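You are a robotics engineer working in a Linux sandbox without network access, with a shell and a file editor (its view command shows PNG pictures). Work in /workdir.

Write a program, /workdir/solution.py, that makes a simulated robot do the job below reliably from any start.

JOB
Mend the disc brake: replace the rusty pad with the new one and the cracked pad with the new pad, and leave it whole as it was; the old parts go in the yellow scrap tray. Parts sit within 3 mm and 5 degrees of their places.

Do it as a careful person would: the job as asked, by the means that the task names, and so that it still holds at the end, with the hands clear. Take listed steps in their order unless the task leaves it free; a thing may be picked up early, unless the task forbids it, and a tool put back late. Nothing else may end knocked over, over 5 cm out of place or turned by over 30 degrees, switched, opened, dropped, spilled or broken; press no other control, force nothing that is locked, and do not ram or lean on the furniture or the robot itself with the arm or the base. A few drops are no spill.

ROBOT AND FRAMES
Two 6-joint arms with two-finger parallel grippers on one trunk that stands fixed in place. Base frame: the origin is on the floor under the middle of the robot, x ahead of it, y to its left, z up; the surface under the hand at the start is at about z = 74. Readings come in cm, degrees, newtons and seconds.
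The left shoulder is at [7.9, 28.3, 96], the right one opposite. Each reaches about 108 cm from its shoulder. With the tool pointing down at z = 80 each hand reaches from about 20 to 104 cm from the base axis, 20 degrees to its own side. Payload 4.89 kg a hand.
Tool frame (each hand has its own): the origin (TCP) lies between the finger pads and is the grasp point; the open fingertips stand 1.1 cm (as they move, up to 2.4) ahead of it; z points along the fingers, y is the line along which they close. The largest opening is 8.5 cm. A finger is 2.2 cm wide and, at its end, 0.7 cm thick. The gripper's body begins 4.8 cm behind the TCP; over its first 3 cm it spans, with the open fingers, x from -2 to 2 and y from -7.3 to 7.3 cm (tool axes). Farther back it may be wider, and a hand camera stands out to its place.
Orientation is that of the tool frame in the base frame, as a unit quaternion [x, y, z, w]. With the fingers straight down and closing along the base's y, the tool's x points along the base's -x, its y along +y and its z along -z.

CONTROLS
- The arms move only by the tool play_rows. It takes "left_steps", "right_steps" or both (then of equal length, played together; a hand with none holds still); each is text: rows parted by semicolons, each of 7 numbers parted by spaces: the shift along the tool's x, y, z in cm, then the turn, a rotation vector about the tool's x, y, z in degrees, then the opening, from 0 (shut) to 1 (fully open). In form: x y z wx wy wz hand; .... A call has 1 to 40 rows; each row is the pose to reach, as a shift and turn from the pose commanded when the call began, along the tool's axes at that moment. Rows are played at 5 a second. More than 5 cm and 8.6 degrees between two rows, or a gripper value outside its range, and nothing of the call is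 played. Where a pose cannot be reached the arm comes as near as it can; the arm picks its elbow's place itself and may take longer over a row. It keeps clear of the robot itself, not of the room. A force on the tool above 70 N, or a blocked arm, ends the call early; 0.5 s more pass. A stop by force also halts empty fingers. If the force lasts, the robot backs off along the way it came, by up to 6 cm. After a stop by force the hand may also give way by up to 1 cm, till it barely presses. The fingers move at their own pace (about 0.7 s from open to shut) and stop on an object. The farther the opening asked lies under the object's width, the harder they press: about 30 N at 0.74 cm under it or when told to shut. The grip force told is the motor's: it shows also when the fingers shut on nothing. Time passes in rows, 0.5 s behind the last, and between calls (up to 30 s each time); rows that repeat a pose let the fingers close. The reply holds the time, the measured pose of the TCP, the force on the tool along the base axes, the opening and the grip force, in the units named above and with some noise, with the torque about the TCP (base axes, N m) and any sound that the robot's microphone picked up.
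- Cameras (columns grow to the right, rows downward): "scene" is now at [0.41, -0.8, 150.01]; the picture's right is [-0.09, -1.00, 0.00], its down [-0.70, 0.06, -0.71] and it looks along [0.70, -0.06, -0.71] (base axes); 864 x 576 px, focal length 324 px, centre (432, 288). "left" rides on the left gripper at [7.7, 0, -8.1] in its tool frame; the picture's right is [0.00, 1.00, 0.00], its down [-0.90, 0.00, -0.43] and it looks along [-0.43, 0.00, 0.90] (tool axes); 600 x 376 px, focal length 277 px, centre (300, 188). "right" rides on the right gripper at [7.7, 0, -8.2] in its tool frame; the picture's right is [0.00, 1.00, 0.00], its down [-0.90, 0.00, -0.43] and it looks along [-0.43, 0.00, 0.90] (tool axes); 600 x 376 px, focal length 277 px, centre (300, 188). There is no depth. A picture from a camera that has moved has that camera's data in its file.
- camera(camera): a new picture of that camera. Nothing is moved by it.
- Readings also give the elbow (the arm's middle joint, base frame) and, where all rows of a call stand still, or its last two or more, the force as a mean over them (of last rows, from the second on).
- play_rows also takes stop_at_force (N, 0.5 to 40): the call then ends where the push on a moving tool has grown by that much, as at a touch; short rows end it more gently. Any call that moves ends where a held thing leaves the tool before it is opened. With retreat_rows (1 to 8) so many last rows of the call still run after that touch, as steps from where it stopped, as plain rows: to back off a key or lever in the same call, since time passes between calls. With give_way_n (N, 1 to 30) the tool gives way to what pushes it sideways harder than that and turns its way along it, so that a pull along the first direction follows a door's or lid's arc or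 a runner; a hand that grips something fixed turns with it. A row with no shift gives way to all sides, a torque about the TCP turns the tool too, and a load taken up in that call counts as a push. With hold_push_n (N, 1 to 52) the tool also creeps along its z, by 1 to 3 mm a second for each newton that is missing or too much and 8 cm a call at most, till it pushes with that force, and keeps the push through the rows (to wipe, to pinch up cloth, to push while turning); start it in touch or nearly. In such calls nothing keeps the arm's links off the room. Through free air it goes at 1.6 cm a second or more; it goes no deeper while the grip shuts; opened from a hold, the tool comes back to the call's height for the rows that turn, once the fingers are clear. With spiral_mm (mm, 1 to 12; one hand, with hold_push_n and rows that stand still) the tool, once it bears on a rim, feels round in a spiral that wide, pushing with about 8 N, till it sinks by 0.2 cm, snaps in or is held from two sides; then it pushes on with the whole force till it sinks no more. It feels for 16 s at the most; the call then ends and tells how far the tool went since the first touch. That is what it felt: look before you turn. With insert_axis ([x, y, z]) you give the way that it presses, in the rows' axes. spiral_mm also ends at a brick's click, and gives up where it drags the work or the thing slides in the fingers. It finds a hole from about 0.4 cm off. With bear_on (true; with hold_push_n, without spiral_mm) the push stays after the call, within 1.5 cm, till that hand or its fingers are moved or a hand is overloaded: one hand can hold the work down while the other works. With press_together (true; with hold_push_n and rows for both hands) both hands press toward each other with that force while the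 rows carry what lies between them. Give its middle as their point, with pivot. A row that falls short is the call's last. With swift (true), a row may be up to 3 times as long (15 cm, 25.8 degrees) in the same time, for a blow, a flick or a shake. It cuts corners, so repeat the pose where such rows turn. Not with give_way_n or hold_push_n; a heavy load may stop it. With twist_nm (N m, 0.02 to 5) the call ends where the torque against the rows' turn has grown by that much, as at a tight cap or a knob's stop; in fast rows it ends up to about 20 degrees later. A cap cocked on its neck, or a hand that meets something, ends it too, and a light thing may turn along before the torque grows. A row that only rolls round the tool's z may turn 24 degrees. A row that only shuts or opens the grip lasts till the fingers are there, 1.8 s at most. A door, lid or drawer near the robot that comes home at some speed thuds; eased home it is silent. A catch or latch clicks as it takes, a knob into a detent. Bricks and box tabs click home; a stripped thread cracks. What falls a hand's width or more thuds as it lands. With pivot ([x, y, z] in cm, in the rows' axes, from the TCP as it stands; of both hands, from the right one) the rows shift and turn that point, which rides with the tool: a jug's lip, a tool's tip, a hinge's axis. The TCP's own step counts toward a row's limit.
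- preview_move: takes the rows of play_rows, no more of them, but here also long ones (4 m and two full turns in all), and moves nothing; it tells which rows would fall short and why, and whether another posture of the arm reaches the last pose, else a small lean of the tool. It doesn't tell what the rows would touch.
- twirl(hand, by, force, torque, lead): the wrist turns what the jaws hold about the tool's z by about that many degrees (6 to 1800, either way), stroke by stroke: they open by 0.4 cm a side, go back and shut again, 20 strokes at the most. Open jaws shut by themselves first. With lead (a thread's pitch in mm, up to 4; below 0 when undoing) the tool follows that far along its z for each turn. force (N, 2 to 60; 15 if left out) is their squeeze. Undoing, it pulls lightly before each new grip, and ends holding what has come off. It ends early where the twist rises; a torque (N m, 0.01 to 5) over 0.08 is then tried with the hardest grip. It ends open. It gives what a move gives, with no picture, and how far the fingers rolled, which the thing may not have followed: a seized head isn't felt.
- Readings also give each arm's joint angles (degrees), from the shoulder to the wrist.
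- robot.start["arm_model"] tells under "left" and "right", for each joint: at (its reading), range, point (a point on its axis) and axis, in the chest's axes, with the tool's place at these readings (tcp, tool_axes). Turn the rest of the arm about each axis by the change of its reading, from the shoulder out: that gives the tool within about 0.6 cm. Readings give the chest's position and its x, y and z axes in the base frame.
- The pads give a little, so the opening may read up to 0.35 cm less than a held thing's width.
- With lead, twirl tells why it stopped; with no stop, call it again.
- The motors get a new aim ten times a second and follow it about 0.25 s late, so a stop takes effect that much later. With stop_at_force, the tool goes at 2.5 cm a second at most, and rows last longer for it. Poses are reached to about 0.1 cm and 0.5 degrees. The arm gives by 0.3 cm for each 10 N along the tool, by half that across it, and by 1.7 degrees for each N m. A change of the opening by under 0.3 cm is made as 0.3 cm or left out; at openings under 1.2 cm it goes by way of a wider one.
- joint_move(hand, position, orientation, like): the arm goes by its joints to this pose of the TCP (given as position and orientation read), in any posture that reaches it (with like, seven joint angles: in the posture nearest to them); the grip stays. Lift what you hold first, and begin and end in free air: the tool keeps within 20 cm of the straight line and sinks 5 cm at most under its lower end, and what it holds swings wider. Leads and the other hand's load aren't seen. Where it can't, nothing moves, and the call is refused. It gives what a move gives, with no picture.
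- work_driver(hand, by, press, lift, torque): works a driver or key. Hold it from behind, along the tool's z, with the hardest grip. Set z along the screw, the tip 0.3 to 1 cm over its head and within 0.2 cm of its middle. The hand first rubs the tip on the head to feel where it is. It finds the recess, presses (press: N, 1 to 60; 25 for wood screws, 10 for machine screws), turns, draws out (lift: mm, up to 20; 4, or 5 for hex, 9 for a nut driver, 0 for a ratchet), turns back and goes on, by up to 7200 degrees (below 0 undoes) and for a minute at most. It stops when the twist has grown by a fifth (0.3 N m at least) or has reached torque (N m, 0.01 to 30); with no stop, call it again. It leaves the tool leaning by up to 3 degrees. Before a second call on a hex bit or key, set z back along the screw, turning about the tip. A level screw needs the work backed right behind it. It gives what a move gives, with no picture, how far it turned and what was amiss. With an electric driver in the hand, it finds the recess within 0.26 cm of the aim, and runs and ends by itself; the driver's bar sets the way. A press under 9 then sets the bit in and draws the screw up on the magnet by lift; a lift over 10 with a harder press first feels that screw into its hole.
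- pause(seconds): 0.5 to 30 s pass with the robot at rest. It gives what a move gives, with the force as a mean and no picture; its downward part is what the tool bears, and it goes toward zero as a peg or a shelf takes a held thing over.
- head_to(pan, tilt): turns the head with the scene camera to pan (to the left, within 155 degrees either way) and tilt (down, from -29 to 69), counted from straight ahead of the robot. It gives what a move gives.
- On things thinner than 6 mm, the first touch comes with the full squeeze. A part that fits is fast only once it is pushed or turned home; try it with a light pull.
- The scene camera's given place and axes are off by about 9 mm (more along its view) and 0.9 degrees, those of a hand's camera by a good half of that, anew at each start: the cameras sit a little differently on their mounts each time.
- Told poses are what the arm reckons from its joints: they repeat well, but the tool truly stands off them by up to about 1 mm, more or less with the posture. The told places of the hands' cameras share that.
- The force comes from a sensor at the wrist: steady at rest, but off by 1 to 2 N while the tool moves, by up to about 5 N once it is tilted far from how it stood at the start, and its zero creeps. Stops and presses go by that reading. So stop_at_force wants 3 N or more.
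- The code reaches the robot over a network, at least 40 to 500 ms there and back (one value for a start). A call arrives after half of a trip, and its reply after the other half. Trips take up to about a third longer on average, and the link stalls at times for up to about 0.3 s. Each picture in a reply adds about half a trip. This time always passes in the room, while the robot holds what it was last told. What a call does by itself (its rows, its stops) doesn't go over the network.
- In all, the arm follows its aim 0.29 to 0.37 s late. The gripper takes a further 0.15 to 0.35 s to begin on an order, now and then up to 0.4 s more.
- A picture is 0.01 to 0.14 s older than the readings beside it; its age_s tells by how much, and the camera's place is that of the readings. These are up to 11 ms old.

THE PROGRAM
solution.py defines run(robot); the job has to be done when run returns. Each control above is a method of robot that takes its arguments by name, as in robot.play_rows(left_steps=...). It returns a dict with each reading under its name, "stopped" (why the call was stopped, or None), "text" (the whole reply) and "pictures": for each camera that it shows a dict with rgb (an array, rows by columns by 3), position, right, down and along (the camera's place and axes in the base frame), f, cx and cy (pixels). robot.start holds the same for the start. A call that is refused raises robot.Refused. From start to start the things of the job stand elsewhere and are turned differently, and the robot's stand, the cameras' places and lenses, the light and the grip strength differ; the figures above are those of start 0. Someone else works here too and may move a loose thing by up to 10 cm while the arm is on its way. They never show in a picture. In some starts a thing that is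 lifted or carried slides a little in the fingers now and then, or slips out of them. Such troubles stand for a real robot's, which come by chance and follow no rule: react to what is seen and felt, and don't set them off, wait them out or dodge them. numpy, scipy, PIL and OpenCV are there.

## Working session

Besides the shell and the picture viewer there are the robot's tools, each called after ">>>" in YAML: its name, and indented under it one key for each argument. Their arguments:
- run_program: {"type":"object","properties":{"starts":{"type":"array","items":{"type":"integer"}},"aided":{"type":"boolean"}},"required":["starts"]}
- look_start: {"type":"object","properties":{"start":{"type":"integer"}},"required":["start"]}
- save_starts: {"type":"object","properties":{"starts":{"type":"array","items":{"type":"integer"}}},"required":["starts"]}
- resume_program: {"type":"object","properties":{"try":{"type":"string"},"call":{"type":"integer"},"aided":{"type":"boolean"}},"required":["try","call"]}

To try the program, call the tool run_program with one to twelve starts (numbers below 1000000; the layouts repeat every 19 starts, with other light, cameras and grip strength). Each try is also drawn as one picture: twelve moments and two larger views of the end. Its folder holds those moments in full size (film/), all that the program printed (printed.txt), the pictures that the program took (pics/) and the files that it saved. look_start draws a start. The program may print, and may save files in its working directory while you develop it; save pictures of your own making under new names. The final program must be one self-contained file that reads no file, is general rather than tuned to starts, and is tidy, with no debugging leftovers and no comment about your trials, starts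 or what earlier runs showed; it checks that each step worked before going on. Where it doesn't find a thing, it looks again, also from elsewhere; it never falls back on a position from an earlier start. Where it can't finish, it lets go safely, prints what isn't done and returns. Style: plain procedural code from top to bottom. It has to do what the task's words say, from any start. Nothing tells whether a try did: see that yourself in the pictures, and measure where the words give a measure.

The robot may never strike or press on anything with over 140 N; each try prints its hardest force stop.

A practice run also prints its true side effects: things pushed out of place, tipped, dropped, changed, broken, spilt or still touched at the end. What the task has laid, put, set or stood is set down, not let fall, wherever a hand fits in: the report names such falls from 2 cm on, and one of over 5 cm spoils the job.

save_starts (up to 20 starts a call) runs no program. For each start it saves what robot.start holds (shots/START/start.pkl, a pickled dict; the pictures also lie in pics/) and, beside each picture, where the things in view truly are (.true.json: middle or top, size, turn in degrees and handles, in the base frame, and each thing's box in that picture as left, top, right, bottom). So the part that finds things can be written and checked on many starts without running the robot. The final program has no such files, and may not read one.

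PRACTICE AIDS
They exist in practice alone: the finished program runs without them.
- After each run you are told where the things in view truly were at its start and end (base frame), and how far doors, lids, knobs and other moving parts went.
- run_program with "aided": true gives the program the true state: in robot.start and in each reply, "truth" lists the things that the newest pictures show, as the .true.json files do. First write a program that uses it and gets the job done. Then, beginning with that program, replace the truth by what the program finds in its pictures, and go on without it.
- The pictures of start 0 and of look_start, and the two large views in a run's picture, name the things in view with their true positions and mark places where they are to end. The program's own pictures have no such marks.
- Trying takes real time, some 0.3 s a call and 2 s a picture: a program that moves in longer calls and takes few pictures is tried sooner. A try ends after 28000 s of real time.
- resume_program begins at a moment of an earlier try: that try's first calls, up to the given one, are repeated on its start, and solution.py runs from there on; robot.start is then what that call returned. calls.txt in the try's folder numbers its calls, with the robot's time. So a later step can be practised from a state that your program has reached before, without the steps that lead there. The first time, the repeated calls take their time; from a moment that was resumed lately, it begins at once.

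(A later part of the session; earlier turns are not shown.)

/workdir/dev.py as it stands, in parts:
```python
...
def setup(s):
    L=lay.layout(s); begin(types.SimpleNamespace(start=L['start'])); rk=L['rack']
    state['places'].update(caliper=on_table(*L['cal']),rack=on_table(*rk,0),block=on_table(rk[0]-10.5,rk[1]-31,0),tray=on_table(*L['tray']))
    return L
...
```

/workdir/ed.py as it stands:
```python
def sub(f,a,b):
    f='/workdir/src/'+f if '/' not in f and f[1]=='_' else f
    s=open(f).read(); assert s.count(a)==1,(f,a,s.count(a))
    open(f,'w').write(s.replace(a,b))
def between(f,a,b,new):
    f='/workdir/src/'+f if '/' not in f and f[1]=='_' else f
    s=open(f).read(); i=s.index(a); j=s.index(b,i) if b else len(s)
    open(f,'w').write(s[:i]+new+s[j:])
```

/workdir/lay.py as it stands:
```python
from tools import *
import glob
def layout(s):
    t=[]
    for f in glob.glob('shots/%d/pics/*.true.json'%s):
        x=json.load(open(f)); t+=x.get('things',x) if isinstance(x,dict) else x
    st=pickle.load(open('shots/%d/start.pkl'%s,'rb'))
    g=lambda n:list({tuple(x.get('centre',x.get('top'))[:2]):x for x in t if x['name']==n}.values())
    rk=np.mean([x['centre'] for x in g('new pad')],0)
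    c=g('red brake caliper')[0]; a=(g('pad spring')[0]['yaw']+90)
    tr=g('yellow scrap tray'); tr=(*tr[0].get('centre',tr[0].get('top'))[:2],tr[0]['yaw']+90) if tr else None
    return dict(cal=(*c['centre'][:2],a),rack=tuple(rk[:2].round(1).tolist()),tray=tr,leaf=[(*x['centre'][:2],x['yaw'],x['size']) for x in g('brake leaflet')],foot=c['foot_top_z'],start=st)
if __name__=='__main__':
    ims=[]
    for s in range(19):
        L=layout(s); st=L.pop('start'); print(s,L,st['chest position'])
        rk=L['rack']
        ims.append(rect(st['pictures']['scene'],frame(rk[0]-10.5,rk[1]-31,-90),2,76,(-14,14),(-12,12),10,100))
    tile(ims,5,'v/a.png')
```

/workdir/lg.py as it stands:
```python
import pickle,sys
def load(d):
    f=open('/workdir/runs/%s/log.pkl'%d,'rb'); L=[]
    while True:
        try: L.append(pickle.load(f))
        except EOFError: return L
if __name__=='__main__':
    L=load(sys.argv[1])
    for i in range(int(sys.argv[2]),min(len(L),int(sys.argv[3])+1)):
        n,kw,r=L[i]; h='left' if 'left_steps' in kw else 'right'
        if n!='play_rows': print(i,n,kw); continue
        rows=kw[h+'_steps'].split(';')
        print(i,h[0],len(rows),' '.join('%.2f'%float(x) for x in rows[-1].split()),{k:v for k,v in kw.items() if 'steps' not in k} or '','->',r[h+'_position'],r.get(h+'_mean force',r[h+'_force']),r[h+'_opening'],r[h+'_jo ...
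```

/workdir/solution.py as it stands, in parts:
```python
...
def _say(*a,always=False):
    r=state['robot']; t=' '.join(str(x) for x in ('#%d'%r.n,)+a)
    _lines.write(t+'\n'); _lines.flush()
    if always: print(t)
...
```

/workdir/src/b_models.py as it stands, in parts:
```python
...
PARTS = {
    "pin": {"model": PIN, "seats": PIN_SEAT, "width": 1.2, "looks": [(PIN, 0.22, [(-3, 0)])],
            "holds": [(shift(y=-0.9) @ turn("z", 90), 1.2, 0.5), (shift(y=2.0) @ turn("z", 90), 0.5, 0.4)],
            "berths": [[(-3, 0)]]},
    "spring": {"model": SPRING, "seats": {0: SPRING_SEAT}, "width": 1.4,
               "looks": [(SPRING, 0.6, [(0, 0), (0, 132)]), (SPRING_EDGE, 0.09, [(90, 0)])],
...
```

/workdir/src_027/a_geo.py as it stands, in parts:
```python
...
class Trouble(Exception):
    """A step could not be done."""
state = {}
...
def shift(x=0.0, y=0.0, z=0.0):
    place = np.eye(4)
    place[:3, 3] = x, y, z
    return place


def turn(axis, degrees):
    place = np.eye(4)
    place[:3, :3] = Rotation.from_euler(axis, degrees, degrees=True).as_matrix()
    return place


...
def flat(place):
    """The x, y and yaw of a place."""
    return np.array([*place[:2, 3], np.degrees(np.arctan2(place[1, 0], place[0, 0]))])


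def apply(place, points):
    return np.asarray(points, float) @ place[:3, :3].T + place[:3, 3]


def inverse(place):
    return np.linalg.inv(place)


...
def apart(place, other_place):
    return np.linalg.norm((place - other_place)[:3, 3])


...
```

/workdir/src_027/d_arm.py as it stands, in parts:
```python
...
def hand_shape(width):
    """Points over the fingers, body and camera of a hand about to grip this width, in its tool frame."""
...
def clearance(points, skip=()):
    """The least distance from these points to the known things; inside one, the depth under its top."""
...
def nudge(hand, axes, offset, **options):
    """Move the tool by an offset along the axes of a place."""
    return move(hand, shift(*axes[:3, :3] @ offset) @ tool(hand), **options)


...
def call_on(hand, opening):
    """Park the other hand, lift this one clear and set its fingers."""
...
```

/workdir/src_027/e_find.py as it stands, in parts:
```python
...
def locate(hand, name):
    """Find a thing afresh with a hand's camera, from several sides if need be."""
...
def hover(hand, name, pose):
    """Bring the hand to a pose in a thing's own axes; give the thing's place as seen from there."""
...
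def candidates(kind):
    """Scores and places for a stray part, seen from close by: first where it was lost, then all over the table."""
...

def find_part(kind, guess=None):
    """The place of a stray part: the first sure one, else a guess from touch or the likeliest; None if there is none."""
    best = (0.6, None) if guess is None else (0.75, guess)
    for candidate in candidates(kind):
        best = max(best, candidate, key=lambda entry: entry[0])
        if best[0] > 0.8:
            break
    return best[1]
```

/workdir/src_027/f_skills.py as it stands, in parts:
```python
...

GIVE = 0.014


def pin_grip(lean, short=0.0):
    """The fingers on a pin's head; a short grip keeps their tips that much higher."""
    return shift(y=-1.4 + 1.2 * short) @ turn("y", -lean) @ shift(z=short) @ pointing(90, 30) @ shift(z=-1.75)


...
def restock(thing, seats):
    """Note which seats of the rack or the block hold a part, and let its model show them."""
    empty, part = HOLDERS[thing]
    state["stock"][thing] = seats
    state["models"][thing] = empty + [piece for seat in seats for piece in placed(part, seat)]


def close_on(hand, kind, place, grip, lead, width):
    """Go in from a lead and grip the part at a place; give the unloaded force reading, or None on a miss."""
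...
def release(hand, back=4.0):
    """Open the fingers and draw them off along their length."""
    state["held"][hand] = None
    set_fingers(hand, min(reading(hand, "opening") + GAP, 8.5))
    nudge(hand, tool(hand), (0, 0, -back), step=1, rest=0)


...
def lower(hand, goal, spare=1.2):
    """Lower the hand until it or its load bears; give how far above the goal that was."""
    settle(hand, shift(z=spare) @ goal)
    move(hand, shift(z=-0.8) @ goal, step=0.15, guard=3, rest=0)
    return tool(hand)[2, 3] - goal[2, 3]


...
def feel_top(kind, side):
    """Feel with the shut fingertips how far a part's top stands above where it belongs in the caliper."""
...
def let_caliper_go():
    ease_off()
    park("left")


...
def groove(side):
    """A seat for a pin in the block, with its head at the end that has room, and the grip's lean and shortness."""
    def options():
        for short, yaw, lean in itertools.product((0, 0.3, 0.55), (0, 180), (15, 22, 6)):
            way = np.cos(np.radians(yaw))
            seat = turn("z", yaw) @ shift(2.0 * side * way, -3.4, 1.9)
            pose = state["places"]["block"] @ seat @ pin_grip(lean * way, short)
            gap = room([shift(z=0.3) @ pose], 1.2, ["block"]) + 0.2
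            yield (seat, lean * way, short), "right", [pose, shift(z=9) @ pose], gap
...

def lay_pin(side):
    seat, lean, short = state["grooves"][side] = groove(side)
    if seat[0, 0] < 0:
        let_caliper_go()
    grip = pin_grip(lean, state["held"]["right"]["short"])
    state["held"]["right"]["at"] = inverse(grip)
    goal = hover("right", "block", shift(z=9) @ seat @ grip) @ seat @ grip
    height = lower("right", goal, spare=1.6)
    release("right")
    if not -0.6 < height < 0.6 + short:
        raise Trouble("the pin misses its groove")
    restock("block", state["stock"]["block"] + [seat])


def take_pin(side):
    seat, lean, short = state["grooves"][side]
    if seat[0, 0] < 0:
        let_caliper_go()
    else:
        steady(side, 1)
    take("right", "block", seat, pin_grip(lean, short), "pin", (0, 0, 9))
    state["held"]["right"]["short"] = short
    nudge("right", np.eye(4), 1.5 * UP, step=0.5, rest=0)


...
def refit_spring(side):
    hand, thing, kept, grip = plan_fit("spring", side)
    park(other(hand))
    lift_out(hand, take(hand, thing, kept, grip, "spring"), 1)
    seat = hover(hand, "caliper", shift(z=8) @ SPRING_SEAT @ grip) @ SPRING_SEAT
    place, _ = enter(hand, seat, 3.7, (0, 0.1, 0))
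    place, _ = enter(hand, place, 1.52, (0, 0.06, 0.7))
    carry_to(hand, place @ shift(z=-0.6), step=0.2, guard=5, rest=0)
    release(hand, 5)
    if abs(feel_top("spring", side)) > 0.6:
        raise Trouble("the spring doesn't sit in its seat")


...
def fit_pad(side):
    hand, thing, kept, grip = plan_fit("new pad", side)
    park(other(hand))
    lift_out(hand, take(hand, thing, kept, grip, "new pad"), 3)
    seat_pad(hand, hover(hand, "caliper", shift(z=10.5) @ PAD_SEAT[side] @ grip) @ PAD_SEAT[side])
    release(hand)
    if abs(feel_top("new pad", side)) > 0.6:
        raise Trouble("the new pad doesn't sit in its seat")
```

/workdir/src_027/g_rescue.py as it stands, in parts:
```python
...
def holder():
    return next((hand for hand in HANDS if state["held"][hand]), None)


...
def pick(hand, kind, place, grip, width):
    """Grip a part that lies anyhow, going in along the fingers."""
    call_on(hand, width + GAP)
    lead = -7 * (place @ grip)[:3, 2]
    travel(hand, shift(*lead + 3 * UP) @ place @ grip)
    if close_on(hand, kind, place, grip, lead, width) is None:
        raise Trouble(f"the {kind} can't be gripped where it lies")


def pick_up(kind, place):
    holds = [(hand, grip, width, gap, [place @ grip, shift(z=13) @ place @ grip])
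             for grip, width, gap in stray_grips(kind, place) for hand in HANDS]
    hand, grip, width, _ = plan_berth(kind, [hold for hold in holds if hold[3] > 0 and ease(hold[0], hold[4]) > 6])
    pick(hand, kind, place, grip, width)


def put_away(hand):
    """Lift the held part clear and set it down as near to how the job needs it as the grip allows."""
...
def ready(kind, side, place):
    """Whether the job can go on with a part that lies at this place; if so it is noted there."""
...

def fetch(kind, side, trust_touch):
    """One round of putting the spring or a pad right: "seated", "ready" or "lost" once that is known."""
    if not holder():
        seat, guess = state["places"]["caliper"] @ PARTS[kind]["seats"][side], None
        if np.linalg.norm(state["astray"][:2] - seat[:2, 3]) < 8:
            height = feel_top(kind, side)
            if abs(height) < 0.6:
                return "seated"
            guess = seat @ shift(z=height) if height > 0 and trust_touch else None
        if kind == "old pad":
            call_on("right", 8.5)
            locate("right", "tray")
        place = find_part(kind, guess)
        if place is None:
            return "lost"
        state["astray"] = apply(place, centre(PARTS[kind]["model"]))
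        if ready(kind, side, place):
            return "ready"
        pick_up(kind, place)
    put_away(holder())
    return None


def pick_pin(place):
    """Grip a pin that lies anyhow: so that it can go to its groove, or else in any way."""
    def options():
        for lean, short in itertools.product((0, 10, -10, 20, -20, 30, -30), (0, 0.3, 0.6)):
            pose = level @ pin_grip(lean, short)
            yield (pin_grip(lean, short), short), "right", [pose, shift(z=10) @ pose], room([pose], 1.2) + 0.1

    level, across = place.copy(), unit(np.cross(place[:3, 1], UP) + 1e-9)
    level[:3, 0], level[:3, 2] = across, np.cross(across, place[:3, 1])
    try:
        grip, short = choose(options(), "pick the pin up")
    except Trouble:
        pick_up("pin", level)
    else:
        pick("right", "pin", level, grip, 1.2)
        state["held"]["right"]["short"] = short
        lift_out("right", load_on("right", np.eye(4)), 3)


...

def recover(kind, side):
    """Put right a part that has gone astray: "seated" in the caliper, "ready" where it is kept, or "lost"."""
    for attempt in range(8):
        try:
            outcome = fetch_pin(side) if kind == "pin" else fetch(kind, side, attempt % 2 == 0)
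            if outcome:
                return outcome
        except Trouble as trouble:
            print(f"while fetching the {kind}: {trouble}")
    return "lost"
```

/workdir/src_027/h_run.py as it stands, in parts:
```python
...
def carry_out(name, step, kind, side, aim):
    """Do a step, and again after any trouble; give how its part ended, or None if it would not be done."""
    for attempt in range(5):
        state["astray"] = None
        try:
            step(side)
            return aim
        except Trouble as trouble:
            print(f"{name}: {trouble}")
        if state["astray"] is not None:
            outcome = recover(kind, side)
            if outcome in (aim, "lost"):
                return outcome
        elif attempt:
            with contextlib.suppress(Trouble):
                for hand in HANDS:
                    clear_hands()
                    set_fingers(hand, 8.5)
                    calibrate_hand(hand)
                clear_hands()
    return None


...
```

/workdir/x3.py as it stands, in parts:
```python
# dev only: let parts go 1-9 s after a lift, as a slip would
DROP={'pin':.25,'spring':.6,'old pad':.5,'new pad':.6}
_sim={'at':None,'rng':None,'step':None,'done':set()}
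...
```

```bash
cd /workdir; cat > /tmp/p1.py <<'E'
import sys; sys.path.insert(0,'/workdir')
from ed import *
sub('f_skills.py','''GIVE = 0.014
''','''GIVE = 0.014  # how far the arm yields to a side force, in cm for each N
SEATED = 0.35  # how far a part's top may be felt off its proper height
''')
sub('f_skills.py','''itertools.product((0, 0.3, 0.55), (0, 180), (15, 22, 6)):''','''itertools.product((0, 0.3), (0, 180), (15, 22, 6, 0)):''')
between('f_skills.py','def lay_pin(side):','def take_pin','''def lay_pin(side):
    """Lay the held pin in its groove. If its head lands on the block, lay it farther out and draw it up by feel."""
    seat, lean, _ = state["grooves"][side] = groove(side)
    if seat[0, 0] < 0:
        let_caliper_go()
    grip = pin_grip(lean, state["held"]["right"]["short"])
    state["held"]["right"]["at"] = inverse(grip)
    place = hover("right", "block", shift(z=9) @ seat @ grip) @ seat
    height = lower("right", place @ grip, spare=1.6)
    laid = abs(height) < 0.3
    if height >= 0.3:
        height = lower("right", place @ shift(y=-0.9) @ grip)
        nudge("right", place, (0, 0, 0.05), step=0.3)
        laid = not nudge("right", place, (0, 1.7, 0), step=0.12, guard=3, rest=0) and height < 0.9
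        nudge("right", place, (0, -0.3, 0), step=0.3)
    release("right")
    if not laid:
        raise Trouble("the pin misses its groove")
    restock("block", state["stock"]["block"] + [seat])


''')
sub('f_skills.py','''abs(feel_top("spring", side)) > 0.6''','''abs(feel_top("spring", side)) > SEATED''')
sub('f_skills.py','''abs(feel_top("new pad", side)) > 0.6''','''abs(feel_top("new pad", side)) > SEATED''')
between('e_find.py','def find_part(',None,'''def find_part(kind, guess=None):
    """The place of a stray part: the first sure one, else a guess from touch or the likeliest; None if there is none."""
    best = (0.6, None) if guess is None else (0.75, guess)
    for score, place in candidates(kind):
        misses = sum(apart(place, missed) < 3 for missed in state["missed"])
        best = max(best, (score - 0.08 * misses, place), key=lambda entry: entry[0])
        if best[0] > 0.8:
            break
    return best[1]

''')
sub('g_rescue.py','''    if close_on(hand, kind, place, grip, lead, width) is None:
''','''    if close_on(hand, kind, place, grip, lead, width) is None:
        state["missed"].append(place)
''')
between('g_rescue.py','def fetch(kind','def pick_pin','''def fetch(kind, side, trust_touch):
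    """One round of putting the spring or a pad right: "seated", "ready" or "lost" once that is known."""
    if not holder():
        seat, guess = state["places"]["caliper"] @ PARTS[kind]["seats"][side], None
        near_seat = np.linalg.norm(state["astray"][:2] - seat[:2, 3]) < 8
        if near_seat and trust_touch:
            height = feel_top(kind, side)
            if abs(height) < SEATED:
                return "seated"
            guess = seat @ shift(z=height) if height > 0 else None
        if kind == "old pad":
            call_on("right", 8.5)
            locate("right", "tray")
        place = find_part(kind, guess)
        if place is None:
            return None if near_seat and not trust_touch else "lost"
        if ready(kind, side, place):
            return "ready"
        pick_up(kind, place)
    put_away(holder())
    return None


''')
sub('g_rescue.py','''def recover(kind, side):
    """Put right a part that has gone astray: "seated" in the caliper, "ready" where it is kept, or "lost"."""
    for attempt in range(8):''','''def recover(kind, side, earlier):
    """Put right a part that has gone astray: "seated" in the caliper, "ready" where it is kept, or "lost".

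    The rounds go by touch and by sight in turn; earlier counts the times this part was fetched before.
    """
    for attempt in range(earlier, earlier + 8):''')
E
python /tmp/p1.py; grep -n "lower\|astray" src/*.py | cut -c1-150; grep -h "lower " runs/027_*/trace.txt | awk '{print $3}' | sort -n | tr '\n' ' '; echo; grep -h -A12 "== lay_pin" runs/02[367]_*/trace.txt | grep " lower " | awk '{print $3}' | sort -n | tr '\n' ' '
```

```text
src/d_arm.py:148:        state["astray"] = (tool(hand) @ state["held"][hand]["at"])[:3, 3]
src/e_find.py:150:    lost = np.r_[state["astray"][:2], TABLE + 2]
src/f_skills.py:60:    """Grip a part where it is kept. Gripped or not, it counts as astray from then on."""
src/f_skills.py:61:    state["astray"] = (state["places"][thing] @ seat)[:3, 3]
src/f_skills.py:98:def lower(hand, goal, spare=1.2):
src/f_skills.py:151:    height = lower(hand, hover(hand, "caliper", shift(z=7) @ pose) @ pose, spare=7)
src/f_skills.py:262:    height = lower("right", place @ grip, spare=1.6)
src/f_skills.py:265:        height = lower("right", place @ shift(y=-0.9) @ grip)
src/f_skills.py:332:    state["astray"] = apply(seat, (0, -max(out(), 0), 0))
src/f_skills.py:391:    height = lower(hand, spot @ grip)
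src/f_skills.py:412:    """A pad that leans on its lower edge in the tray, falling toward the heading of its grip."""
src/f_skills.py:453:    above = max(lower(hand, tray @ laid_in_tray(*way, tilt) @ grip, spare=3), 0)
src/f_skills.py:458:    state["astray"] = (tray @ laid_in_tray(*way, 90) @ shift(*centre(OLD_PAD)))[:3, 3]
src/g_rescue.py:1:# ---------------------------------------------------------------- parts that have gone astray
src/g_rescue.py:70:    lower(hand, berth @ grip, spare=7)
src/g_rescue.py:96:        near_seat = np.linalg.norm(state["astray"][:2] - seat[:2, 3]) < 8
src/g_rescue.py:137:    x, y, z = apply(inverse(seat), state["astray"])
src/g_rescue.py:141:        state["astray"] = apply(seat, (0, -8, 0))
src/g_rescue.py:148:        state["astray"] = place[:3, 3]
src/g_rescue.py:158:    """Put right a part that has gone astray: "seated" in the caliper, "ready" where it is kept, or "lost".
src/h_run.py:21:                 steadied=None, snapped=False, astray=None, grip=dict.fromkeys(HANDS, 1.0), held=dict.fromkeys(HANDS),
src/h_run.py:51:        state["astray"] = None
src/h_run.py:57:        if state["astray"] is not None:
-0.87 -0.87 -0.82 -0.80 -0.78 -0.78 -0.77 -0.76 -0.75 -0.74 -0.61 -0.59 -0.18 -0.12 -0.12 -0.10 -0.09 -0.09 -0.09 -0.09 -0.08 -0.08 -0.07 -0.06 -0.06 -0.06 -0.05 -0.05 -0.05 -0.04 -0.04 -0.04 -0.04 -0.04 -0.04 -0.04 -0.04 -0.04 -0.02 -0.02 -0.02 -0.02 -0.01 -0.01 -0.01 -0.01 -0.01 -0.00 -0.00 -0.00 -0.00 -0.00 0.00 in in 0.01 0.01 0.01 0.01 0.01 0.02 0.02 0.02 0.02 0.03 0.03 0.03 0.03 0.04 0.04 0.04 0.04 0.05 0.05 0.05 0.05 0.05 0.05 0.06 0.06 0.07 0.08 0.08 0.10 0.11 0.11 0.12 0.12 0.12 0.13 0.13 0.13 0.13 0.14 0.14 0.14 0.14 0.15 0.16 0.21 0.27 0.28 0.34 0.45 0.51 0.57 0.66 0.67 0.76 0.95 1.19 1.22 1.99 2.09 
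-0.06 -0.05 -0.05 -0.05 -0.04 -0.04 -0.04 -0.04 -0.03 -0.03 -0.03 -0.02 -0.02 -0.02 -0.01 -0.01 -0.01 0.00 in in 0.01 0.02 0.02 0.02 0.02 0.02 0.03 0.03 0.03 0.03 0.04 0.04 0.04 0.04 0.05 0.05 0.05 0.05 0.06 0.06 0.07 0.07 0.08 0.11 0.11 0.12 0.13 0.14 0.28 0.45 0.51 0.57 0.76 1.39 
```

```bash
cd /workdir; cat > /tmp/p2.py <<'E'
import sys; sys.path.insert(0,'/workdir')
from ed import *
sub('h_run.py','''    for attempt in range(5):
        state["astray"] = None
        try:''','''    state.update(astray=None, missed=[])
    for attempt in range(5):
        try:''')
sub('h_run.py','recover(kind, side)','recover(kind, side, attempt)')
E
python /tmp/p2.py; sed -n 48,70p src/h_run.py; python t5.py 2>&1 | cut -c1-75
```

```text
def carry_out(name, step, kind, side, aim):
    """Do a step, and again after any trouble; give how its part ended, or None if it would not be done."""
    state.update(astray=None, missed=[])
    for attempt in range(5):
        try:
            step(side)
            return aim
        except Trouble as trouble:
            print(f"{name}: {trouble}")
        if state["astray"] is not None:
            outcome = recover(kind, side, attempt)
            if outcome in (aim, "lost"):
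                return outcome
        elif attempt:
            with contextlib.suppress(Trouble):
                for hand in HANDS:
                    clear_hands()
                    set_fingers(hand, 8.5)
                    calibrate_hand(hand)
                clear_hands()
    return None


0 pin20(e68 g5.5) gr1/15/0.0(e62 g0.8) gr1/15/0.0(e61 g0.8) spr l-90/0[-13.
1 pin20(e34 g3.8) gr1/15/0.0(e62 g0.8) gr1/22/0.0(e62 g0.6) spr l-90/0[-13.
2 pin20(e67 g4.7) gr1/15/0.0(e61 g0.8) gr1/15/0.0(e61 g0.8) spr l-90/0[-13.
3 pin20(e57 g5.8) gr1/15/0.0(e58 g0.8) gr1/15/0.0(e58 g0.8) spr l-90/0[-13.
4 pin20(e59 g5.9) gr-1/-15/0.0(e57 g0.8) gr-1/-22/0.3(e53 g0.4) spr l-90/0[
5 pin20(e48 g6.7) gr1/6/0.0(e59 g0.7) gr1/6/0.0(e59 g0.6) spr l-90/8[-13.  
6 pin20(e67 g4.7) gr1/15/0.0(e61 g0.8) gr1/15/0.0(e61 g0.8) spr l-90/0[-13.
7 pin20(e54 g4.9) gr1/15/0.0(e63 g0.8) gr1/15/0.0(e63 g0.7) spr l-90/0[-13.
8 pin20(e77 g4.7) gr1/15/0.0(e58 g0.8) gr1/15/0.0(e58 g0.8) spr r+90/0[-13.
9 pin20(e63 g4.7) gr1/15/0.0(e63 g0.8) gr1/15/0.0(e63 g0.8) spr l-90/0[-13.
10 pin20(e67 g5.3) gr1/15/0.0(e62 g0.8) gr1/15/0.0(e61 g0.8) spr l-90/0[-13
11 pin20(e48 g6.2) gr1/15/0.0(e60 g0.8) gr1/15/0.0(e60 g0.8) spr l-90/0[-13
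12 pin20(e61 g6.7) gr1/15/0.0(e58 g0.8) gr1/15/0.0(e58 g0.8) spr l-90/15[-1
13 pin20(e64 g5.9) gr1/15/0.0(e63 g0.8) gr1/15/0.0(e63 g0.8) spr l-90/0[-13
14 pin20(e64 g4.7) gr1/15/0.0(e60 g0.8) gr1/15/0.0(e60 g0.8) spr l-90/0[-13
15 pin20(e47 g6.7) gr1/15/0.0(e61 g0.8) gr1/15/0.0(e61 g0.8) spr l-90/8[-13
16 pin20(e61 g4.7) gr1/15/0.0(e63 g0.8) gr1/15/0.0(e63 g0.8) spr l-90/0[-13
17 pin20(e60 g6.7) gr1/15/0.0(e60 g0.8) gr1/15/0.0(e60 g0.8) spr l-90/8[-13
18 pin20(e59 g6.7) gr1/15/0.0(e60 g0.8) gr1/15/0.0(e60 g0.8) spr l-90/0[-13
```

```bash
cd /workdir; cat > t23.py <<'E'
from dev import *
setup(4); print({k:flat(v) for k,v in state['places'].items()})
for short,yaw,lean in itertools.product((0,.3,.55),(0,180),(0,6,15,22,30)):
    way=np.cos(np.radians(yaw)); seat=turn('z',yaw)@shift(2.0*way,-3.4,1.9)
    pose=state['places']['block']@seat@pin_grip(lean*way,short)
    pts=apply(pose,hand_shape(1.2)); o=[]
    for n in state['places']:
        sk=[k for k in state['places'] if k!=n]; g=[clearance(pts[i:i+1],sk) for i in range(0,len(pts))] if short==0.3 and yaw==180 else None
        o.append('%s %.2f'%(n,clearance(pts,sk))+(' at%s'%hand_shape(1.2)[np.argmin(g)].round(1) if g and min(g)<1 else ''))
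    print(short,yaw,lean,o)
E
python t23.py
```

```text
{'caliper': array([82.6,  3.1,  6. ]), 'rack': array([81.5, 22.5,  0. ]), 'block': array([71. , -8.5,  0. ]), 'tray': array([ 70.6, -19.9,   0. ])}
0 0 0 ['caliper 8.46', 'rack 28.60', 'block 0.44', 'tray -0.19']
0 0 6 ['caliper 8.44', 'rack 28.60', 'block 0.43', 'tray -0.38']
0 0 15 ['caliper 8.42', 'rack 28.60', 'block 0.43', 'tray -0.71']
0 0 22 ['caliper 8.41', 'rack 28.61', 'block 0.43', 'tray -0.97']
0 0 30 ['caliper 8.40', 'rack 28.63', 'block 0.43', 'tray -1.26']
0 180 0 ['caliper -1.96', 'rack 7.32', 'block 0.44', 'tray 7.47']
0 180 6 ['caliper -1.96', 'rack 7.53', 'block 0.43', 'tray 7.45']
0 180 15 ['caliper -0.30', 'rack 7.82', 'block 0.43', 'tray 7.43']
0 180 22 ['caliper -0.40', 'rack 8.03', 'block 0.43', 'tray 7.43']
0 180 30 ['caliper -0.25', 'rack 8.26', 'block 0.43', 'tray 7.43']
0.3 0 0 ['caliper 8.15', 'rack 28.24', 'block 0.21', 'tray -1.33']
0.3 0 6 ['caliper 8.13', 'rack 28.24', 'block 0.07', 'tray -1.54']
0.3 0 15 ['caliper 8.10', 'rack 28.25', 'block 0.09', 'tray -1.83']
0.3 0 22 ['caliper 8.08', 'rack 28.27', 'block 0.07', 'tray -2.05']
0.3 0 30 ['caliper 8.06', 'rack 28.29', 'block 0.07', 'tray -2.27']
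0.3 180 0 ['caliper -1.99 at[ 1.3  6.6 -4.8]', 'rack 7.77', 'block 0.21 at[-1.1  2.   2.4]', 'tray 7.09']
0.3 180 6 ['caliper -1.66 at[ 2.   6.6 -4.8]', 'rack 7.98', 'block 0.07 at[-1.1 -2.   2.4]', 'tray 7.07']
0.3 180 15 ['caliper 0.01 at[ 1.1 -1.3  2.4]', 'rack 8.28', 'block 0.09 at[-1.1 -2.   2.4]', 'tray 7.07']
0.3 180 22 ['caliper -0.12 at[ 1.1 -1.3  2.4]', 'rack 8.49', 'block 0.07 at[-1.1 -2.   2.4]', 'tray 7.07']
0.3 180 30 ['caliper -0.23 at[ 1.1 -1.3  2.4]', 'rack 8.72', 'block 0.07 at[-1.1 -2.   2.4]', 'tray 7.07']
0.55 0 0 ['caliper 7.90', 'rack 27.94', 'block 0.30', 'tray -0.62']
0.55 0 6 ['caliper 7.88', 'rack 27.95', 'block 0.23', 'tray -0.83']
0.55 0 15 ['caliper 7.84', 'rack 27.96', 'block 0.00', 'tray -1.15']
0.55 0 22 ['caliper 7.82', 'rack 27.98', 'block 0.05', 'tray -1.39']
0.55 0 30 ['caliper 7.79', 'rack 28.01', 'block -0.24', 'tray -1.66']
0.55 180 0 ['caliper -2.08', 'rack 8.15', 'block 0.30', 'tray 6.77']
0.55 180 6 ['caliper -1.41', 'rack 8.36', 'block 0.23', 'tray 6.77']
0.55 180 15 ['caliper 0.26', 'rack 8.66', 'block 0.00', 'tray 6.77']
0.55 180 22 ['caliper 0.14', 'rack 8.87', 'block 0.05', 'tray 6.77']
0.55 180 30 ['caliper 0.10', 'rack 9.11', 'block -0.24', 'tray 6.77']
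```

```bash
cd /workdir; python - <<'E'
from ed import *
sub('f_skills.py','laid = abs(height) < 0.3\n    if height >= 0.3:','laid = -0.3 < height < 0.45\n    if height >= 0.45:')
s=open('x3.py').read().replace("DROP={'pin':.25,'spring':.6,'old pad':.5,'new pad':.6}","DROP={'pin':.08,'spring':.3,'old pad':.2,'new pad':.3}")
s+='''    gr=G['grasp']; rg=np.random.default_rng(int(state.get('seed',0)) if 0 else None)
    def gr2(hand,thing,seat,grip,kind,*a):
        if kind=='pin' and thing=='caliper' and rg.random()<.4:
            d=rg.uniform(.35,.75); seat=seat@shift(y=-d); _say('SIMSLIDE %.2f'%d,always=True)
        return gr(hand,thing,seat,grip,kind,*a)
    G['grasp']=gr2
'''
open('x4.py','w').write(s)
E
sh mk.sh dev - - x4.py; python -c "import ast;ast.parse(open('solution.py').read())"
```

```text
(no output)
```

>>> run_program:
  starts: [80,99,118,77,81,87,91,84]
  aided: true

```text
start 80: the program ran to its end; ended at 1457 s after 528 calls; force stops 0; side effects: none; picture: runs/028_start80/film.png
truly, at the start (base frame, cm): red brake caliper middle [82.6, 3.1, 78.6], turned 96.0 degrees; new pad middle [81.5, 25.4, 78.9], turned 90.0 degrees; new pad middle [81.5, 19.6, 78.9], turned -90.0 degrees; pad spring middle [82.6, 3.1, 83.4], turned -84.0 degrees; pad pin middle [80.6, 2.1, 82.4], turned -84.0 degrees; rusty pad middle [82.4, 4.5, 81.1], turned 96.0 degrees; cracked pad middle [82.7, 1.7, 81.1], turned -84.0 degrees; yellow scrap tray top [70.6, -19.9, 74.4], turned -90.0 degrees; yellow scrap tray middle [70.6, -19.9, 75.5], turned -90.0 degrees; dowel pin middle [69.0, -47.0, 75.9], turned -90.0 degrees; relief plunger middle [74.0, -47.0, 75.6], turned -90.0 degrees; dowel pin middle [69.0, -51.0, 75.9], turned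 -90.0 degrees; relief spring middle [74.0, -51.0, 75.8], turned -90.0 degrees; idler spindle middle [69.0, -55.5, 76.2], turned -90.0 degrees
truly, at the end (base frame, cm): red brake caliper middle [82.7, 3.1, 78.6], turned 96.0 degrees; new pad middle [82.6, 4.5, 81.1], turned 96.0 degrees; new pad middle [82.9, 1.7, 81.1], turned -84.0 degrees; pad spring middle [82.9, 3.1, 83.4], turned -85.0 degrees; pad pin middle [80.8, 2.2, 82.4], turned 10.0 degrees; pad pin middle [84.8, 2.5, 82.4], turned 6.0 degrees; rusty pad middle [66.7, -20.1, 75.1], turned 120.0 degrees; cracked pad middle [70.7, -19.9, 75.5], turned 0.0 degrees; yellow scrap tray top [70.6, -19.9, 74.4], turned -90.0 degrees; dowel pin middle [69.0, -51.0, 75.9], turned -90.0 degrees; idler spindle middle [69.0, -55.5, 76.2], turned -90.0 degrees; drive gear middle [74.0, -55.5, 78.2], turned -90.0 degrees
#121   inhand pad pin [-0.16  0.63 -0.1 ] 2.0 89
#235 SIMDROP old pad [79.34 -9.71 87.08]
put the second old pad in the tray: the old pad slipped out of the fingers
#301 SIMDROP new pad [83.06  1.89 84.28]
fit the second new pad: the new pad slipped out of the fingers
#426   inhand pad pin [ 0.26  0.05 -0.41] 4.0 90
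the brake is mended
#528 end t=1456 real 1703

start 99: the program ran to its end; ended at 3715 s after 1346 calls; force stops 0; side effects: none; picture: runs/028_start99/film.png
truly, at the start (base frame, cm): red brake caliper middle [82.6, 3.1, 78.6], turned 96.0 degrees; new pad middle [81.5, 25.4, 78.9], turned 90.0 degrees; new pad middle [81.5, 19.6, 78.9], turned -90.0 degrees; pad spring middle [82.6, 3.1, 83.4], turned -84.0 degrees; pad pin middle [80.6, 2.1, 82.4], turned -84.0 degrees; pad pin middle [84.6, 2.5, 82.4], turned -84.0 degrees; cracked pad middle [82.7, 1.7, 81.1], turned -84.0 degrees; yellow scrap tray top [70.6, -19.9, 74.4], turned -90.0 degrees; yellow scrap tray middle [70.6, -19.9, 75.5], turned -90.0 degrees; dowel pin middle [69.0, -47.0, 75.9], turned -90.0 degrees; relief plunger middle [74.0, -47.0, 75.6], turned -90.0 degrees
truly, at the end (base frame, cm): red brake caliper middle [83.5, 3.3, 78.6], turned 107.0 degrees; new pad middle [83.3, 4.6, 81.1], turned 96.0 degrees; new pad middle [83.6, 1.9, 81.1], turned -83.0 degrees; pad spring middle [83.4, 3.3, 83.4], turned -83.0 degrees; pad pin middle [76.9, -6.9, 74.5], turned -126.0 degrees; pad pin middle [85.6, 2.7, 82.4], turned -173.0 degrees; rusty pad middle [66.9, -18.3, 75.1], turned -129.0 degrees; cracked pad middle [74.6, -17.2, 75.1], turned 56.0 degrees; yellow scrap tray top [70.8, -19.0, 74.4], turned -89.0 degrees; dowel pin middle [69.0, -47.0, 75.9], turned -90.0 degrees; dowel pin middle [69.0, -51.0, 75.9], turned -90.0 degrees; idler spindle middle [69.0, -55.5, 76.2], turned -90.0 degrees; drive gear middle [74.0, -55.5, 78.2], turned -90.0 degrees; relief plunger middle [74.0, -47.0, 75.6], turned -90.0 degrees; relief spring middle [74.0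, -51.0, 75.8], turned -90.0 degrees
#47 SIMSLIDE 0.64
#74   inhand pad pin [-0.03  0.95 -0.03] 0.0 90
take out the second pin: the pin misses its groove
#134 MOVED yellow scrap tray [ 70.6 -19.9  75.5] [70.7, -19.0, 75.5]
while fetching the pin: the pin misses its groove
while fetching the pin: the pin misses its groove
while fetching the pin: the pin can't be gripped where it lies
while fetching the pin: the pin misses its groove
while fetching the pin: the pin misses its groove
while fetching the pin: the pin misses its groove
#362   inhand pad pin [-0.06 -0.17 -0.37] 0.0 91
#427 SIMDROP new pad [82.5   4.41 82.57]
fit the first new pad: the new pad slipped out of the fingers
#512 SIMDROP old pad [ 74.89 -23.24  87.85]
put the second old pad in the tray: the old pad slipped out of the fingers
#687   inhand pad pin [-0.6   0.93  0.69] 27.0 93
put back the first pin: the pin doesn't go home
#805 SIMSLIDE 0.40
while fetching the pin: the pin can't be gripped
put back the first pin: the pin can't be gripped
#974   inhand pad pin [-0.02 -0.14  0.37] -169.0 101
#997   inhand pad pin [-0.05  0.01  0.38] 14.0 101
put back the first pin: the pin doesn't go home
while fetching the pin: the pin can't be gripped
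while fetching the pin: the pin misses its groove
#1168   inhand pad pin [-0.13 -0.1   0.48] -6.0 104
put back the first pin: the pin slipped out of the fingers
while fetching the pin: the pin can't be gripped
while fetching the pin: the pin can't be gripped where it lies
while fetching the pin: the pin can't be gripped
while fetching the pin: no arm has the reach and the room to put the pin right
while fetching the pin: no arm has the reach and the room to put the pin right
while fetching the pin: no arm has the reach and the room to put the pin right
while fetching the pin: no arm has the reach and the room to put the pin right
while fetching the pin: no arm has the reach and the room to put the pin right
not done: put back the first pin
#1346 end t=3715 real 4029

start 118: the program ran to its end; ended at 2196 s after 648 calls; force stops 0; side effects: bp pin a on the floor; picture: runs/028_start118/film.png
truly, at the start (base frame, cm): red brake caliper middle [82.6, 3.1, 78.6], turned 96.0 degrees; new pad middle [81.5, 25.4, 78.9], turned 90.0 degrees; new pad middle [81.5, 19.6, 78.9], turned -90.0 degrees; pad spring middle [82.6, 3.1, 83.4], turned -84.0 degrees; pad pin middle [80.6, 2.1, 82.4], turned -84.0 degrees; rusty pad middle [82.4, 4.5, 81.1], turned 96.0 degrees; cracked pad middle [82.7, 1.7, 81.1], turned -84.0 degrees; yellow scrap tray top [70.6, -19.9, 74.4], turned -90.0 degrees; yellow scrap tray middle [70.6, -19.9, 75.5], turned -90.0 degrees; dowel pin middle [69.0, -47.0, 75.9], turned -90.0 degrees; dowel pin middle [69.0, -51.0, 75.9], turned -90.0 degrees; relief plunger middle [74.0, -47.0, 75.6], turned -90.0 degrees
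truly, at the end (base frame, cm): red brake caliper middle [83.3, 3.2, 78.6], turned 104.0 degrees; new pad middle [83.1, 4.6, 81.1], turned 97.0 degrees; new pad middle [83.4, 1.8, 81.1], turned -83.0 degrees; pad spring middle [83.2, 3.3, 83.4], turned -83.0 degrees; pad pin middle [85.4, 2.7, 82.4], turned 8.0 degrees; rusty pad middle [66.7, -20.4, 75.1], turned 90.0 degrees; cracked pad middle [74.5, -20.1, 75.1], turned -90.0 degrees; yellow scrap tray top [70.6, -19.9, 74.4], turned -90.0 degrees; dowel pin middle [69.0, -47.0, 75.9], turned -90.0 degrees; dowel pin middle [69.0, -51.0, 75.9], turned -90.0 degrees; idler spindle middle [69.0, -55.5, 76.2], turned -90.0 degrees; drive gear middle [74.0, -55.5, 78.2], turned -90.0 degrees; relief plunger middle [74.0, -47.0, 75.6], turned -90.0 degrees; relief spring middle [74.0, -51.0, 75.8], turned -90.0 degrees
#144 SIMDROP spring [68.38 22.36 77.07]
take out the spring: the spring slipped out of the fingers
#195 SIMDROP new pad [81.91 15.34 87.15]
fit the first new pad: the new pad slipped out of the fingers
#285 SIMDROP old pad [82.88  1.28 84.28]
put the second old pad in the tray: the old pad slipped out of the fingers
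#332 SIMDROP new pad [81.43 19.06 87.  ]
fit the second new pad: the new pad slipped out of the fingers
#500 SIMDROP pin [ 53.19 -43.32 103.87]
put back the first pin: the pin slipped out of the fingers
while fetching the pin: no arm has the reach and the room to put the pin right
while fetching the pin: no arm has the reach and the room to put the pin right
while fetching the pin: no arm has the reach and the room to put the pin right
while fetching the pin: no arm has the reach and the room to put the pin right
while fetching the pin: no arm has the reach and the room to put the pin right
while fetching the pin: no arm has the reach and the room to put the pin right
while fetching the pin: no arm has the reach and the room to put the pin right
while fetching the pin: no arm has the reach and the room to put the pin right
not done: put back the first pin
#648 end t=2196 real 2367

start 77: the program ran to its end; ended at 1722 s after 542 calls; force stops 0; side effects: none; picture: runs/028_start77/film.png
truly, at the start (base frame, cm): red brake caliper middle [83.8, 12.2, 78.6], turned 111.0 degrees; new pad middle [81.5, 30.4, 78.9], turned 90.0 degrees; new pad middle [81.5, 24.6, 78.9], turned -90.0 degrees; pad spring middle [83.8, 12.2, 83.4], turned -69.0 degrees; pad pin middle [82.2, 10.8, 82.4], turned -69.0 degrees; rusty pad middle [83.3, 13.5, 81.1], turned 111.0 degrees; yellow scrap tray top [85.4, -6.9, 74.4], turned -92.0 degrees; dowel pin middle [69.0, -42.0, 75.9], turned -90.0 degrees; relief plunger middle [74.0, -42.0, 75.6], turned -90.0 degrees; yellow scrap tray middle [85.4, -6.9, 75.5], turned -92.0 degrees; dowel pin middle [69.0, -46.0, 75.9], turned -90.0 degrees
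truly, at the end (base frame, cm): red brake caliper middle [83.6, 13.0, 78.6], turned 116.0 degrees; new pad middle [83.2, 14.3, 81.1], turned 108.0 degrees; new pad middle [84.0, 11.8, 81.1], turned -72.0 degrees; pad spring middle [83.4, 13.0, 83.4], turned -71.0 degrees; pad pin middle [77.5, -1.6, 76.5], turned 12.0 degrees; pad pin middle [85.8, 13.0, 82.4], turned 19.0 degrees; rusty pad middle [85.7, -10.4, 75.3], turned 177.0 degrees; cracked pad middle [82.2, -6.6, 75.8], turned 177.0 degrees; yellow scrap tray top [85.4, -6.9, 74.4], turned -92.0 degrees; dowel pin middle [69.0, -46.0, 75.9], turned -90.0 degrees; idler spindle middle [69.0, -50.5, 76.2], turned -90.0 degrees; dowel pin middle [69.0, -42.0, 75.9], turned -90.0 degrees; drive gear middle [74.0, -50.5, 78.2], turned -90.0 degrees; relief spring middle [74.0, -46.0, 75.8], turned -90.0 degrees; relief plunger middle [74.0, -42.0, 75.6], turned -90.0 degrees
#154 SIMDROP old pad [83.32 13.63 84.24]
put the first old pad in the tray: the old pad slipped out of the fingers
#209 SIMDROP new pad [83.45 13.26 84.23]
fit the first new pad: the new pad slipped out of the fingers
#292 SIMDROP old pad [84.41 10.25 84.35]
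put the second old pad in the tray: the old pad slipped out of the fingers
#333 MOVED red brake caliper [83.8 12.2 78.6] [83.6, 13.0, 78.6]
#391 SIMDROP spring [83.51 12.97 86.47]
put back the spring: the spring slipped out of the fingers
#471 SIMDROP pin [81.81  2.57 95.14]
put back the first pin: the pin slipped out of the fingers
while fetching the pin: no arm has the reach and the room to put the pin right
while fetching the pin: no arm has the reach and the room to put the pin right
while fetching the pin: no arm has the reach and the room to put the pin right
while fetching the pin: no arm has the reach and the room to put the pin right
while fetching the pin: no arm has the reach and the room to put the pin right
while fetching the pin: no arm has the reach and the room to put the pin right
while fetching the pin: no arm has the reach and the room to put the pin right
while fetching the pin: no arm has the reach and the room to put the pin right
not done: put back the first pin
#542 end t=1722 real 1963

start 81: the program ran to its end; ended at 1564 s after 552 calls; force stops 0; side effects: none; picture: runs/028_start81/film.png
truly, at the start (base frame, cm): red brake caliper middle [83.4, -0.9, 78.6], turned 112.0 degrees; new pad middle [81.5, 20.4, 78.9], turned 90.0 degrees; new pad middle [81.5, 14.6, 78.9], turned -90.0 degrees; pad spring middle [83.4, -0.9, 83.4], turned -68.0 degrees; pad pin middle [81.8, -2.4, 82.4], turned -68.0 degrees; rusty pad middle [82.9, 0.4, 81.1], turned 112.0 degrees; cracked pad middle [83.9, -2.2, 81.1], turned -68.0 degrees; yellow scrap tray top [73.0, -28.1, 74.4], turned -89.0 degrees; yellow scrap tray middle [73.0, -28.1, 75.5], turned -89.0 degrees; dowel pin middle [69.0, -52.0, 75.9], turned -90.0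 degrees; relief plunger middle [74.0, -52.0, 75.6], turned -90.0 degrees; dowel pin middle [69.0, -56.0, 75.9], turned -90.0 degrees
truly, at the end (base frame, cm): red brake caliper middle [83.5, -0.8, 78.6], turned 115.0 degrees; new pad middle [83.0, 0.5, 81.1], turned 112.0 degrees; new pad middle [84.1, -2.1, 81.1], turned -68.0 degrees; pad spring middle [83.6, -0.8, 83.4], turned -68.0 degrees; pad pin middle [82.0, -2.3, 82.4], turned 25.0 degrees; pad pin middle [85.7, -0.8, 82.4], turned -158.0 degrees; rusty pad middle [69.2, -27.8, 75.1], turned 92.0 degrees; cracked pad middle [77.0, -28.7, 75.1], turned 92.0 degrees; yellow scrap tray top [73.0, -28.1, 74.4], turned -89.0 degrees; dowel pin middle [69.0, -52.0, 75.9], turned -90.0 degrees; dowel pin middle [69.0, -56.0, 75.9], turned -90.0 degrees; idler spindle middle [69.0, -60.5, 76.2], turned -90.0 degrees; relief plunger middle [74.0, -52.0, 75.6], turned -90.0 degrees; relief spring middle [74.0, -56.0, 75.8], turned -90.0 degrees; drive gear middle [74.0, -60.5, 78.2], turned -90.0 degrees; yellow scrap tray middle [73.0, -28.1, 75.5], turned -89.0 degrees
#88 SIMSLIDE 0.74
#110   inhand pad pin [-0.02  1.06  0.04] -180.0 90
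take out the second pin: the pin misses its groove
#144   inhand pad pin [-0.12 -0.03 -0.35] 175.0 93
#160 SIMDROP spring [69.06 16.63 86.99]
take out the spring: the spring slipped out of the fingers
#340 SIMDROP new pad [84.   -2.05 84.27]
fit the second new pad: the new pad slipped out of the fingers
the brake is mended
#552 end t=1564 real 1842

start 87: the program ran to its end; ended at 1976 s after 636 calls; force stops 0; side effects: none; picture: runs/028_start87/film.png
truly, at the start (base frame, cm): red brake caliper middle [85.0, 5.3, 78.6], turned 105.0 degrees; new pad middle [81.5, 25.4, 78.9], turned 90.0 degrees; new pad middle [81.5, 19.6, 78.9], turned -90.0 degrees; pad spring middle [85.0, 5.3, 83.4], turned -75.0 degrees; pad pin middle [83.3, 4.0, 82.4], turned -75.0 degrees; pad pin middle [87.2, 5.1, 82.4], turned -75.0 degrees; rusty pad middle [84.7, 6.7, 81.1], turned 105.0 degrees; cracked pad middle [85.4, 4.0, 81.1], turned -75.0 degrees; yellow scrap tray top [82.2, -22.4, 74.4], turned -80.0 degrees; dowel pin middle [69.0, -47.0, 75.9], turned -90.0 degrees; relief plunger middle [74.0, -47.0, 75.6], turned -90.0 degrees; dowel pin middle [69.0, -51.0, 75.9], turned -90.0 degrees; yellow scrap tray middle [82.2, -22.4, 75.5], turned -80.0 degrees
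truly, at the end (base frame, cm): red brake caliper middle [84.9, 6.9, 78.6], turned 100.0 degrees; new pad middle [84.7, 8.3, 81.1], turned 99.0 degrees; new pad middle [85.1, 5.6, 81.1], turned -81.0 degrees; pad spring middle [84.8, 7.0, 83.4], turned -81.0 degrees; pad pin middle [83.0, 5.8, 82.4], turned -173.0 degrees; pad pin middle [87.0, 6.5, 82.4], turned -171.0 degrees; rusty pad middle [78.6, -23.8, 75.1], turned -81.0 degrees; cracked pad middle [85.8, -21.8, 75.1], turned -81.0 degrees; yellow scrap tray top [82.2, -22.4, 74.4], turned -80.0 degrees; dowel pin middle [69.0, -51.0, 75.9], turned -90.0 degrees; idler spindle middle [69.0, -55.5, 76.2], turned -90.0 degrees; drive gear middle [74.0, -55.5, 78.2], turned -90.0 degrees; relief plunger middle [74.0, -47.0, 75.6], turned -90.0 degrees; relief spring middle [74.0, -51.0, 75.8], turned -90.0 degrees
#48 SIMSLIDE 0.74
#70   inhand pad pin [-0.05  0.9  -0.02] 179.0 90
#89 SIMSLIDE 0.64
#111   inhand pad pin [ 0.01  0.73 -0.08] -179.0 90
#112 SIMDROP pin [ 72.9  -11.94  77.46]
take out the second pin: the pin slipped out of the fingers
#154 SIMDROP spring [85.11  5.17 86.25]
take out the spring: the spring slipped out of the fingers
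#253 SIMDROP old pad [85.08  1.79 86.74]
put the second old pad in the tray: the old pad slipped out of the fingers
#292 MOVED red brake caliper [85.1  5.3 78.6] [84.7, 6.9, 78.6]
#310 SIMDROP new pad [84.59  7.56 87.27]
fit the second new pad: the new pad slipped out of the fingers
#438 SIMDROP spring [84.68  6.82 89.74]
put back the spring: the spring slipped out of the fingers
the brake is mended
#636 end t=1976 real 2233

start 91: the program ran to its end; ended at 5333 s after 1270 calls; force stops 0; side effects: none; picture: runs/028_start91/film.png
truly, at the start (base frame, cm): red brake caliper middle [87.5, 10.9, 78.6], turned 94.0 degrees; new pad middle [86.5, 30.4, 78.9], turned 90.0 degrees; new pad middle [86.5, 24.6, 78.9], turned -90.0 degrees; pad spring middle [87.5, 10.9, 83.4], turned -86.0 degrees; pad pin middle [85.6, 10.0, 82.4], turned -86.0 degrees; pad pin middle [89.6, 10.2, 82.4], turned -86.0 degrees; rusty pad middle [87.4, 12.3, 81.1], turned 94.0 degrees; cracked pad middle [87.6, 9.5, 81.1], turned -86.0 degrees; yellow scrap tray top [84.2, -21.2, 74.4], turned -84.0 degrees; yellow scrap tray middle [84.2, -21.2, 75.5], turned -84.0 degrees
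truly, at the end (base frame, cm): 
#89 SIMSLIDE 0.45
#111   inhand pad pin [-0.03  0.6   0.01] -180.0 90
#150 SIMDROP old pad [87.66 12.87 87.04]
put the first old pad in the tray: the old pad slipped out of the fingers
#305 SIMDROP spring [73.71 27.57 87.02]
put back the spring: the spring slipped out of the fingers
while fetching the spring: the spring can't be gripped where it lies
while fetching the spring: no arm has the reach and the room to put the spring right
while fetching the spring: the spring can't be gripped where it lies
while fetching the spring: no arm has the reach and the room to put the spring right
while fetching the spring: no arm has the reach and the room to put the spring right
while fetching the spring: no arm has the reach and the room to put the spring right
while fetching the spring: no arm has the reach and the room to put the spring right
while fetching the spring: no arm has the reach and the room to put the spring right
not done: put back the spring; put back the second pin; put back the first pin
#1270 end t=5333 real 5167

start 84: the program ran to its end; ended at 5431 s after 1369 calls; force stops 0; side effects: none; picture: runs/028_start84/film.png
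truly, at the start (base frame, cm): red brake caliper middle [83.5, -9.7, 78.6], turned 53.0 degrees; new pad middle [81.5, 15.4, 78.9], turned 90.0 degrees; new pad middle [81.5, 9.6, 78.9], turned -90.0 degrees; pad spring middle [83.5, -9.7, 83.4], turned -127.0 degrees; pad pin middle [81.4, -9.1, 82.4], turned -127.0 degrees; pad pin middle [84.6, -11.5, 82.4], turned -127.0 degrees; rusty pad middle [84.3, -8.6, 81.1], turned 53.0 degrees; cracked pad middle [82.7, -10.8, 81.1], turned -127.0 degrees; yellow scrap tray top [85.2, -35.4, 74.4], turned -99.0 degrees; dowel pin middle [69.0, -57.0, 75.9], turned -90.0 degrees; relief plunger middle [74.0, -57.0, 75.6], turned -90.0 degrees; yellow scrap tray middle [85.2, -35.4, 75.5], turned -99.0 degrees; dowel pin middle [69.0, -61.0, 75.9], turned -90.0 degrees; relief spring middle [74.0, -61.0, 75.8], turned -90.0 degrees; idler spindle middle [69.0, -65.5, 76.2], turned -90.0 degrees; drive gear middle [74.0, -65.5, 78.2], turned -90.0 degrees
truly, at the end (base frame, cm): red brake caliper middle [83.8, -9.6, 78.6], turned 55.0 degrees; new pad middle [84.7, -8.5, 81.1], turned 53.0 degrees; new pad middle [83.0, -10.8, 81.1], turned -127.0 degrees; pad spring middle [83.8, -9.6, 83.4], turned -127.0 degrees; pad pin middle [81.7, -9.1, 82.4], turned 141.0 degrees; pad pin middle [84.9, -11.4, 82.4], turned 142.0 degrees; rusty pad middle [81.4, -34.6, 75.1], turned -101.0 degrees; cracked pad middle [89.0, -35.8, 75.1], turned 78.0 degrees; yellow scrap tray top [85.2, -35.4, 74.4], turned -99.0 degrees; dowel pin middle [69.0, -57.0, 75.9], turned -90.0 degrees; dowel pin middle [69.0, -61.0, 75.9], turned -90.0 degrees; relief plunger middle [74.0, -57.0, 75.6], turned -90.0 degrees; idler spindle middle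 [69.0, -65.5, 76.2], turned -90.0 degrees; relief spring middle [74.0, -61.0, 75.8], turned -90.0 degrees; drive gear middle [74.0, -65.5, 78.2], turned -90.0 degrees
#134 SIMDROP spring [68.59 12.54 77.01]
take out the spring: the spring slipped out of the fingers
#459 SIMDROP spring [73.85  4.13 87.99]
put back the spring: the spring slipped out of the fingers
while fetching the spring: the spring can't be gripped where it lies
while fetching the spring: the spring can't be gripped where it lies
while fetching the spring: no arm has the reach and the room to put the spring right
while fetching the spring: the spring can't be gripped where it lies
while fetching the spring: the spring can't be gripped where it lies
the brake is mended
#1369 end t=5431 real 5431
```

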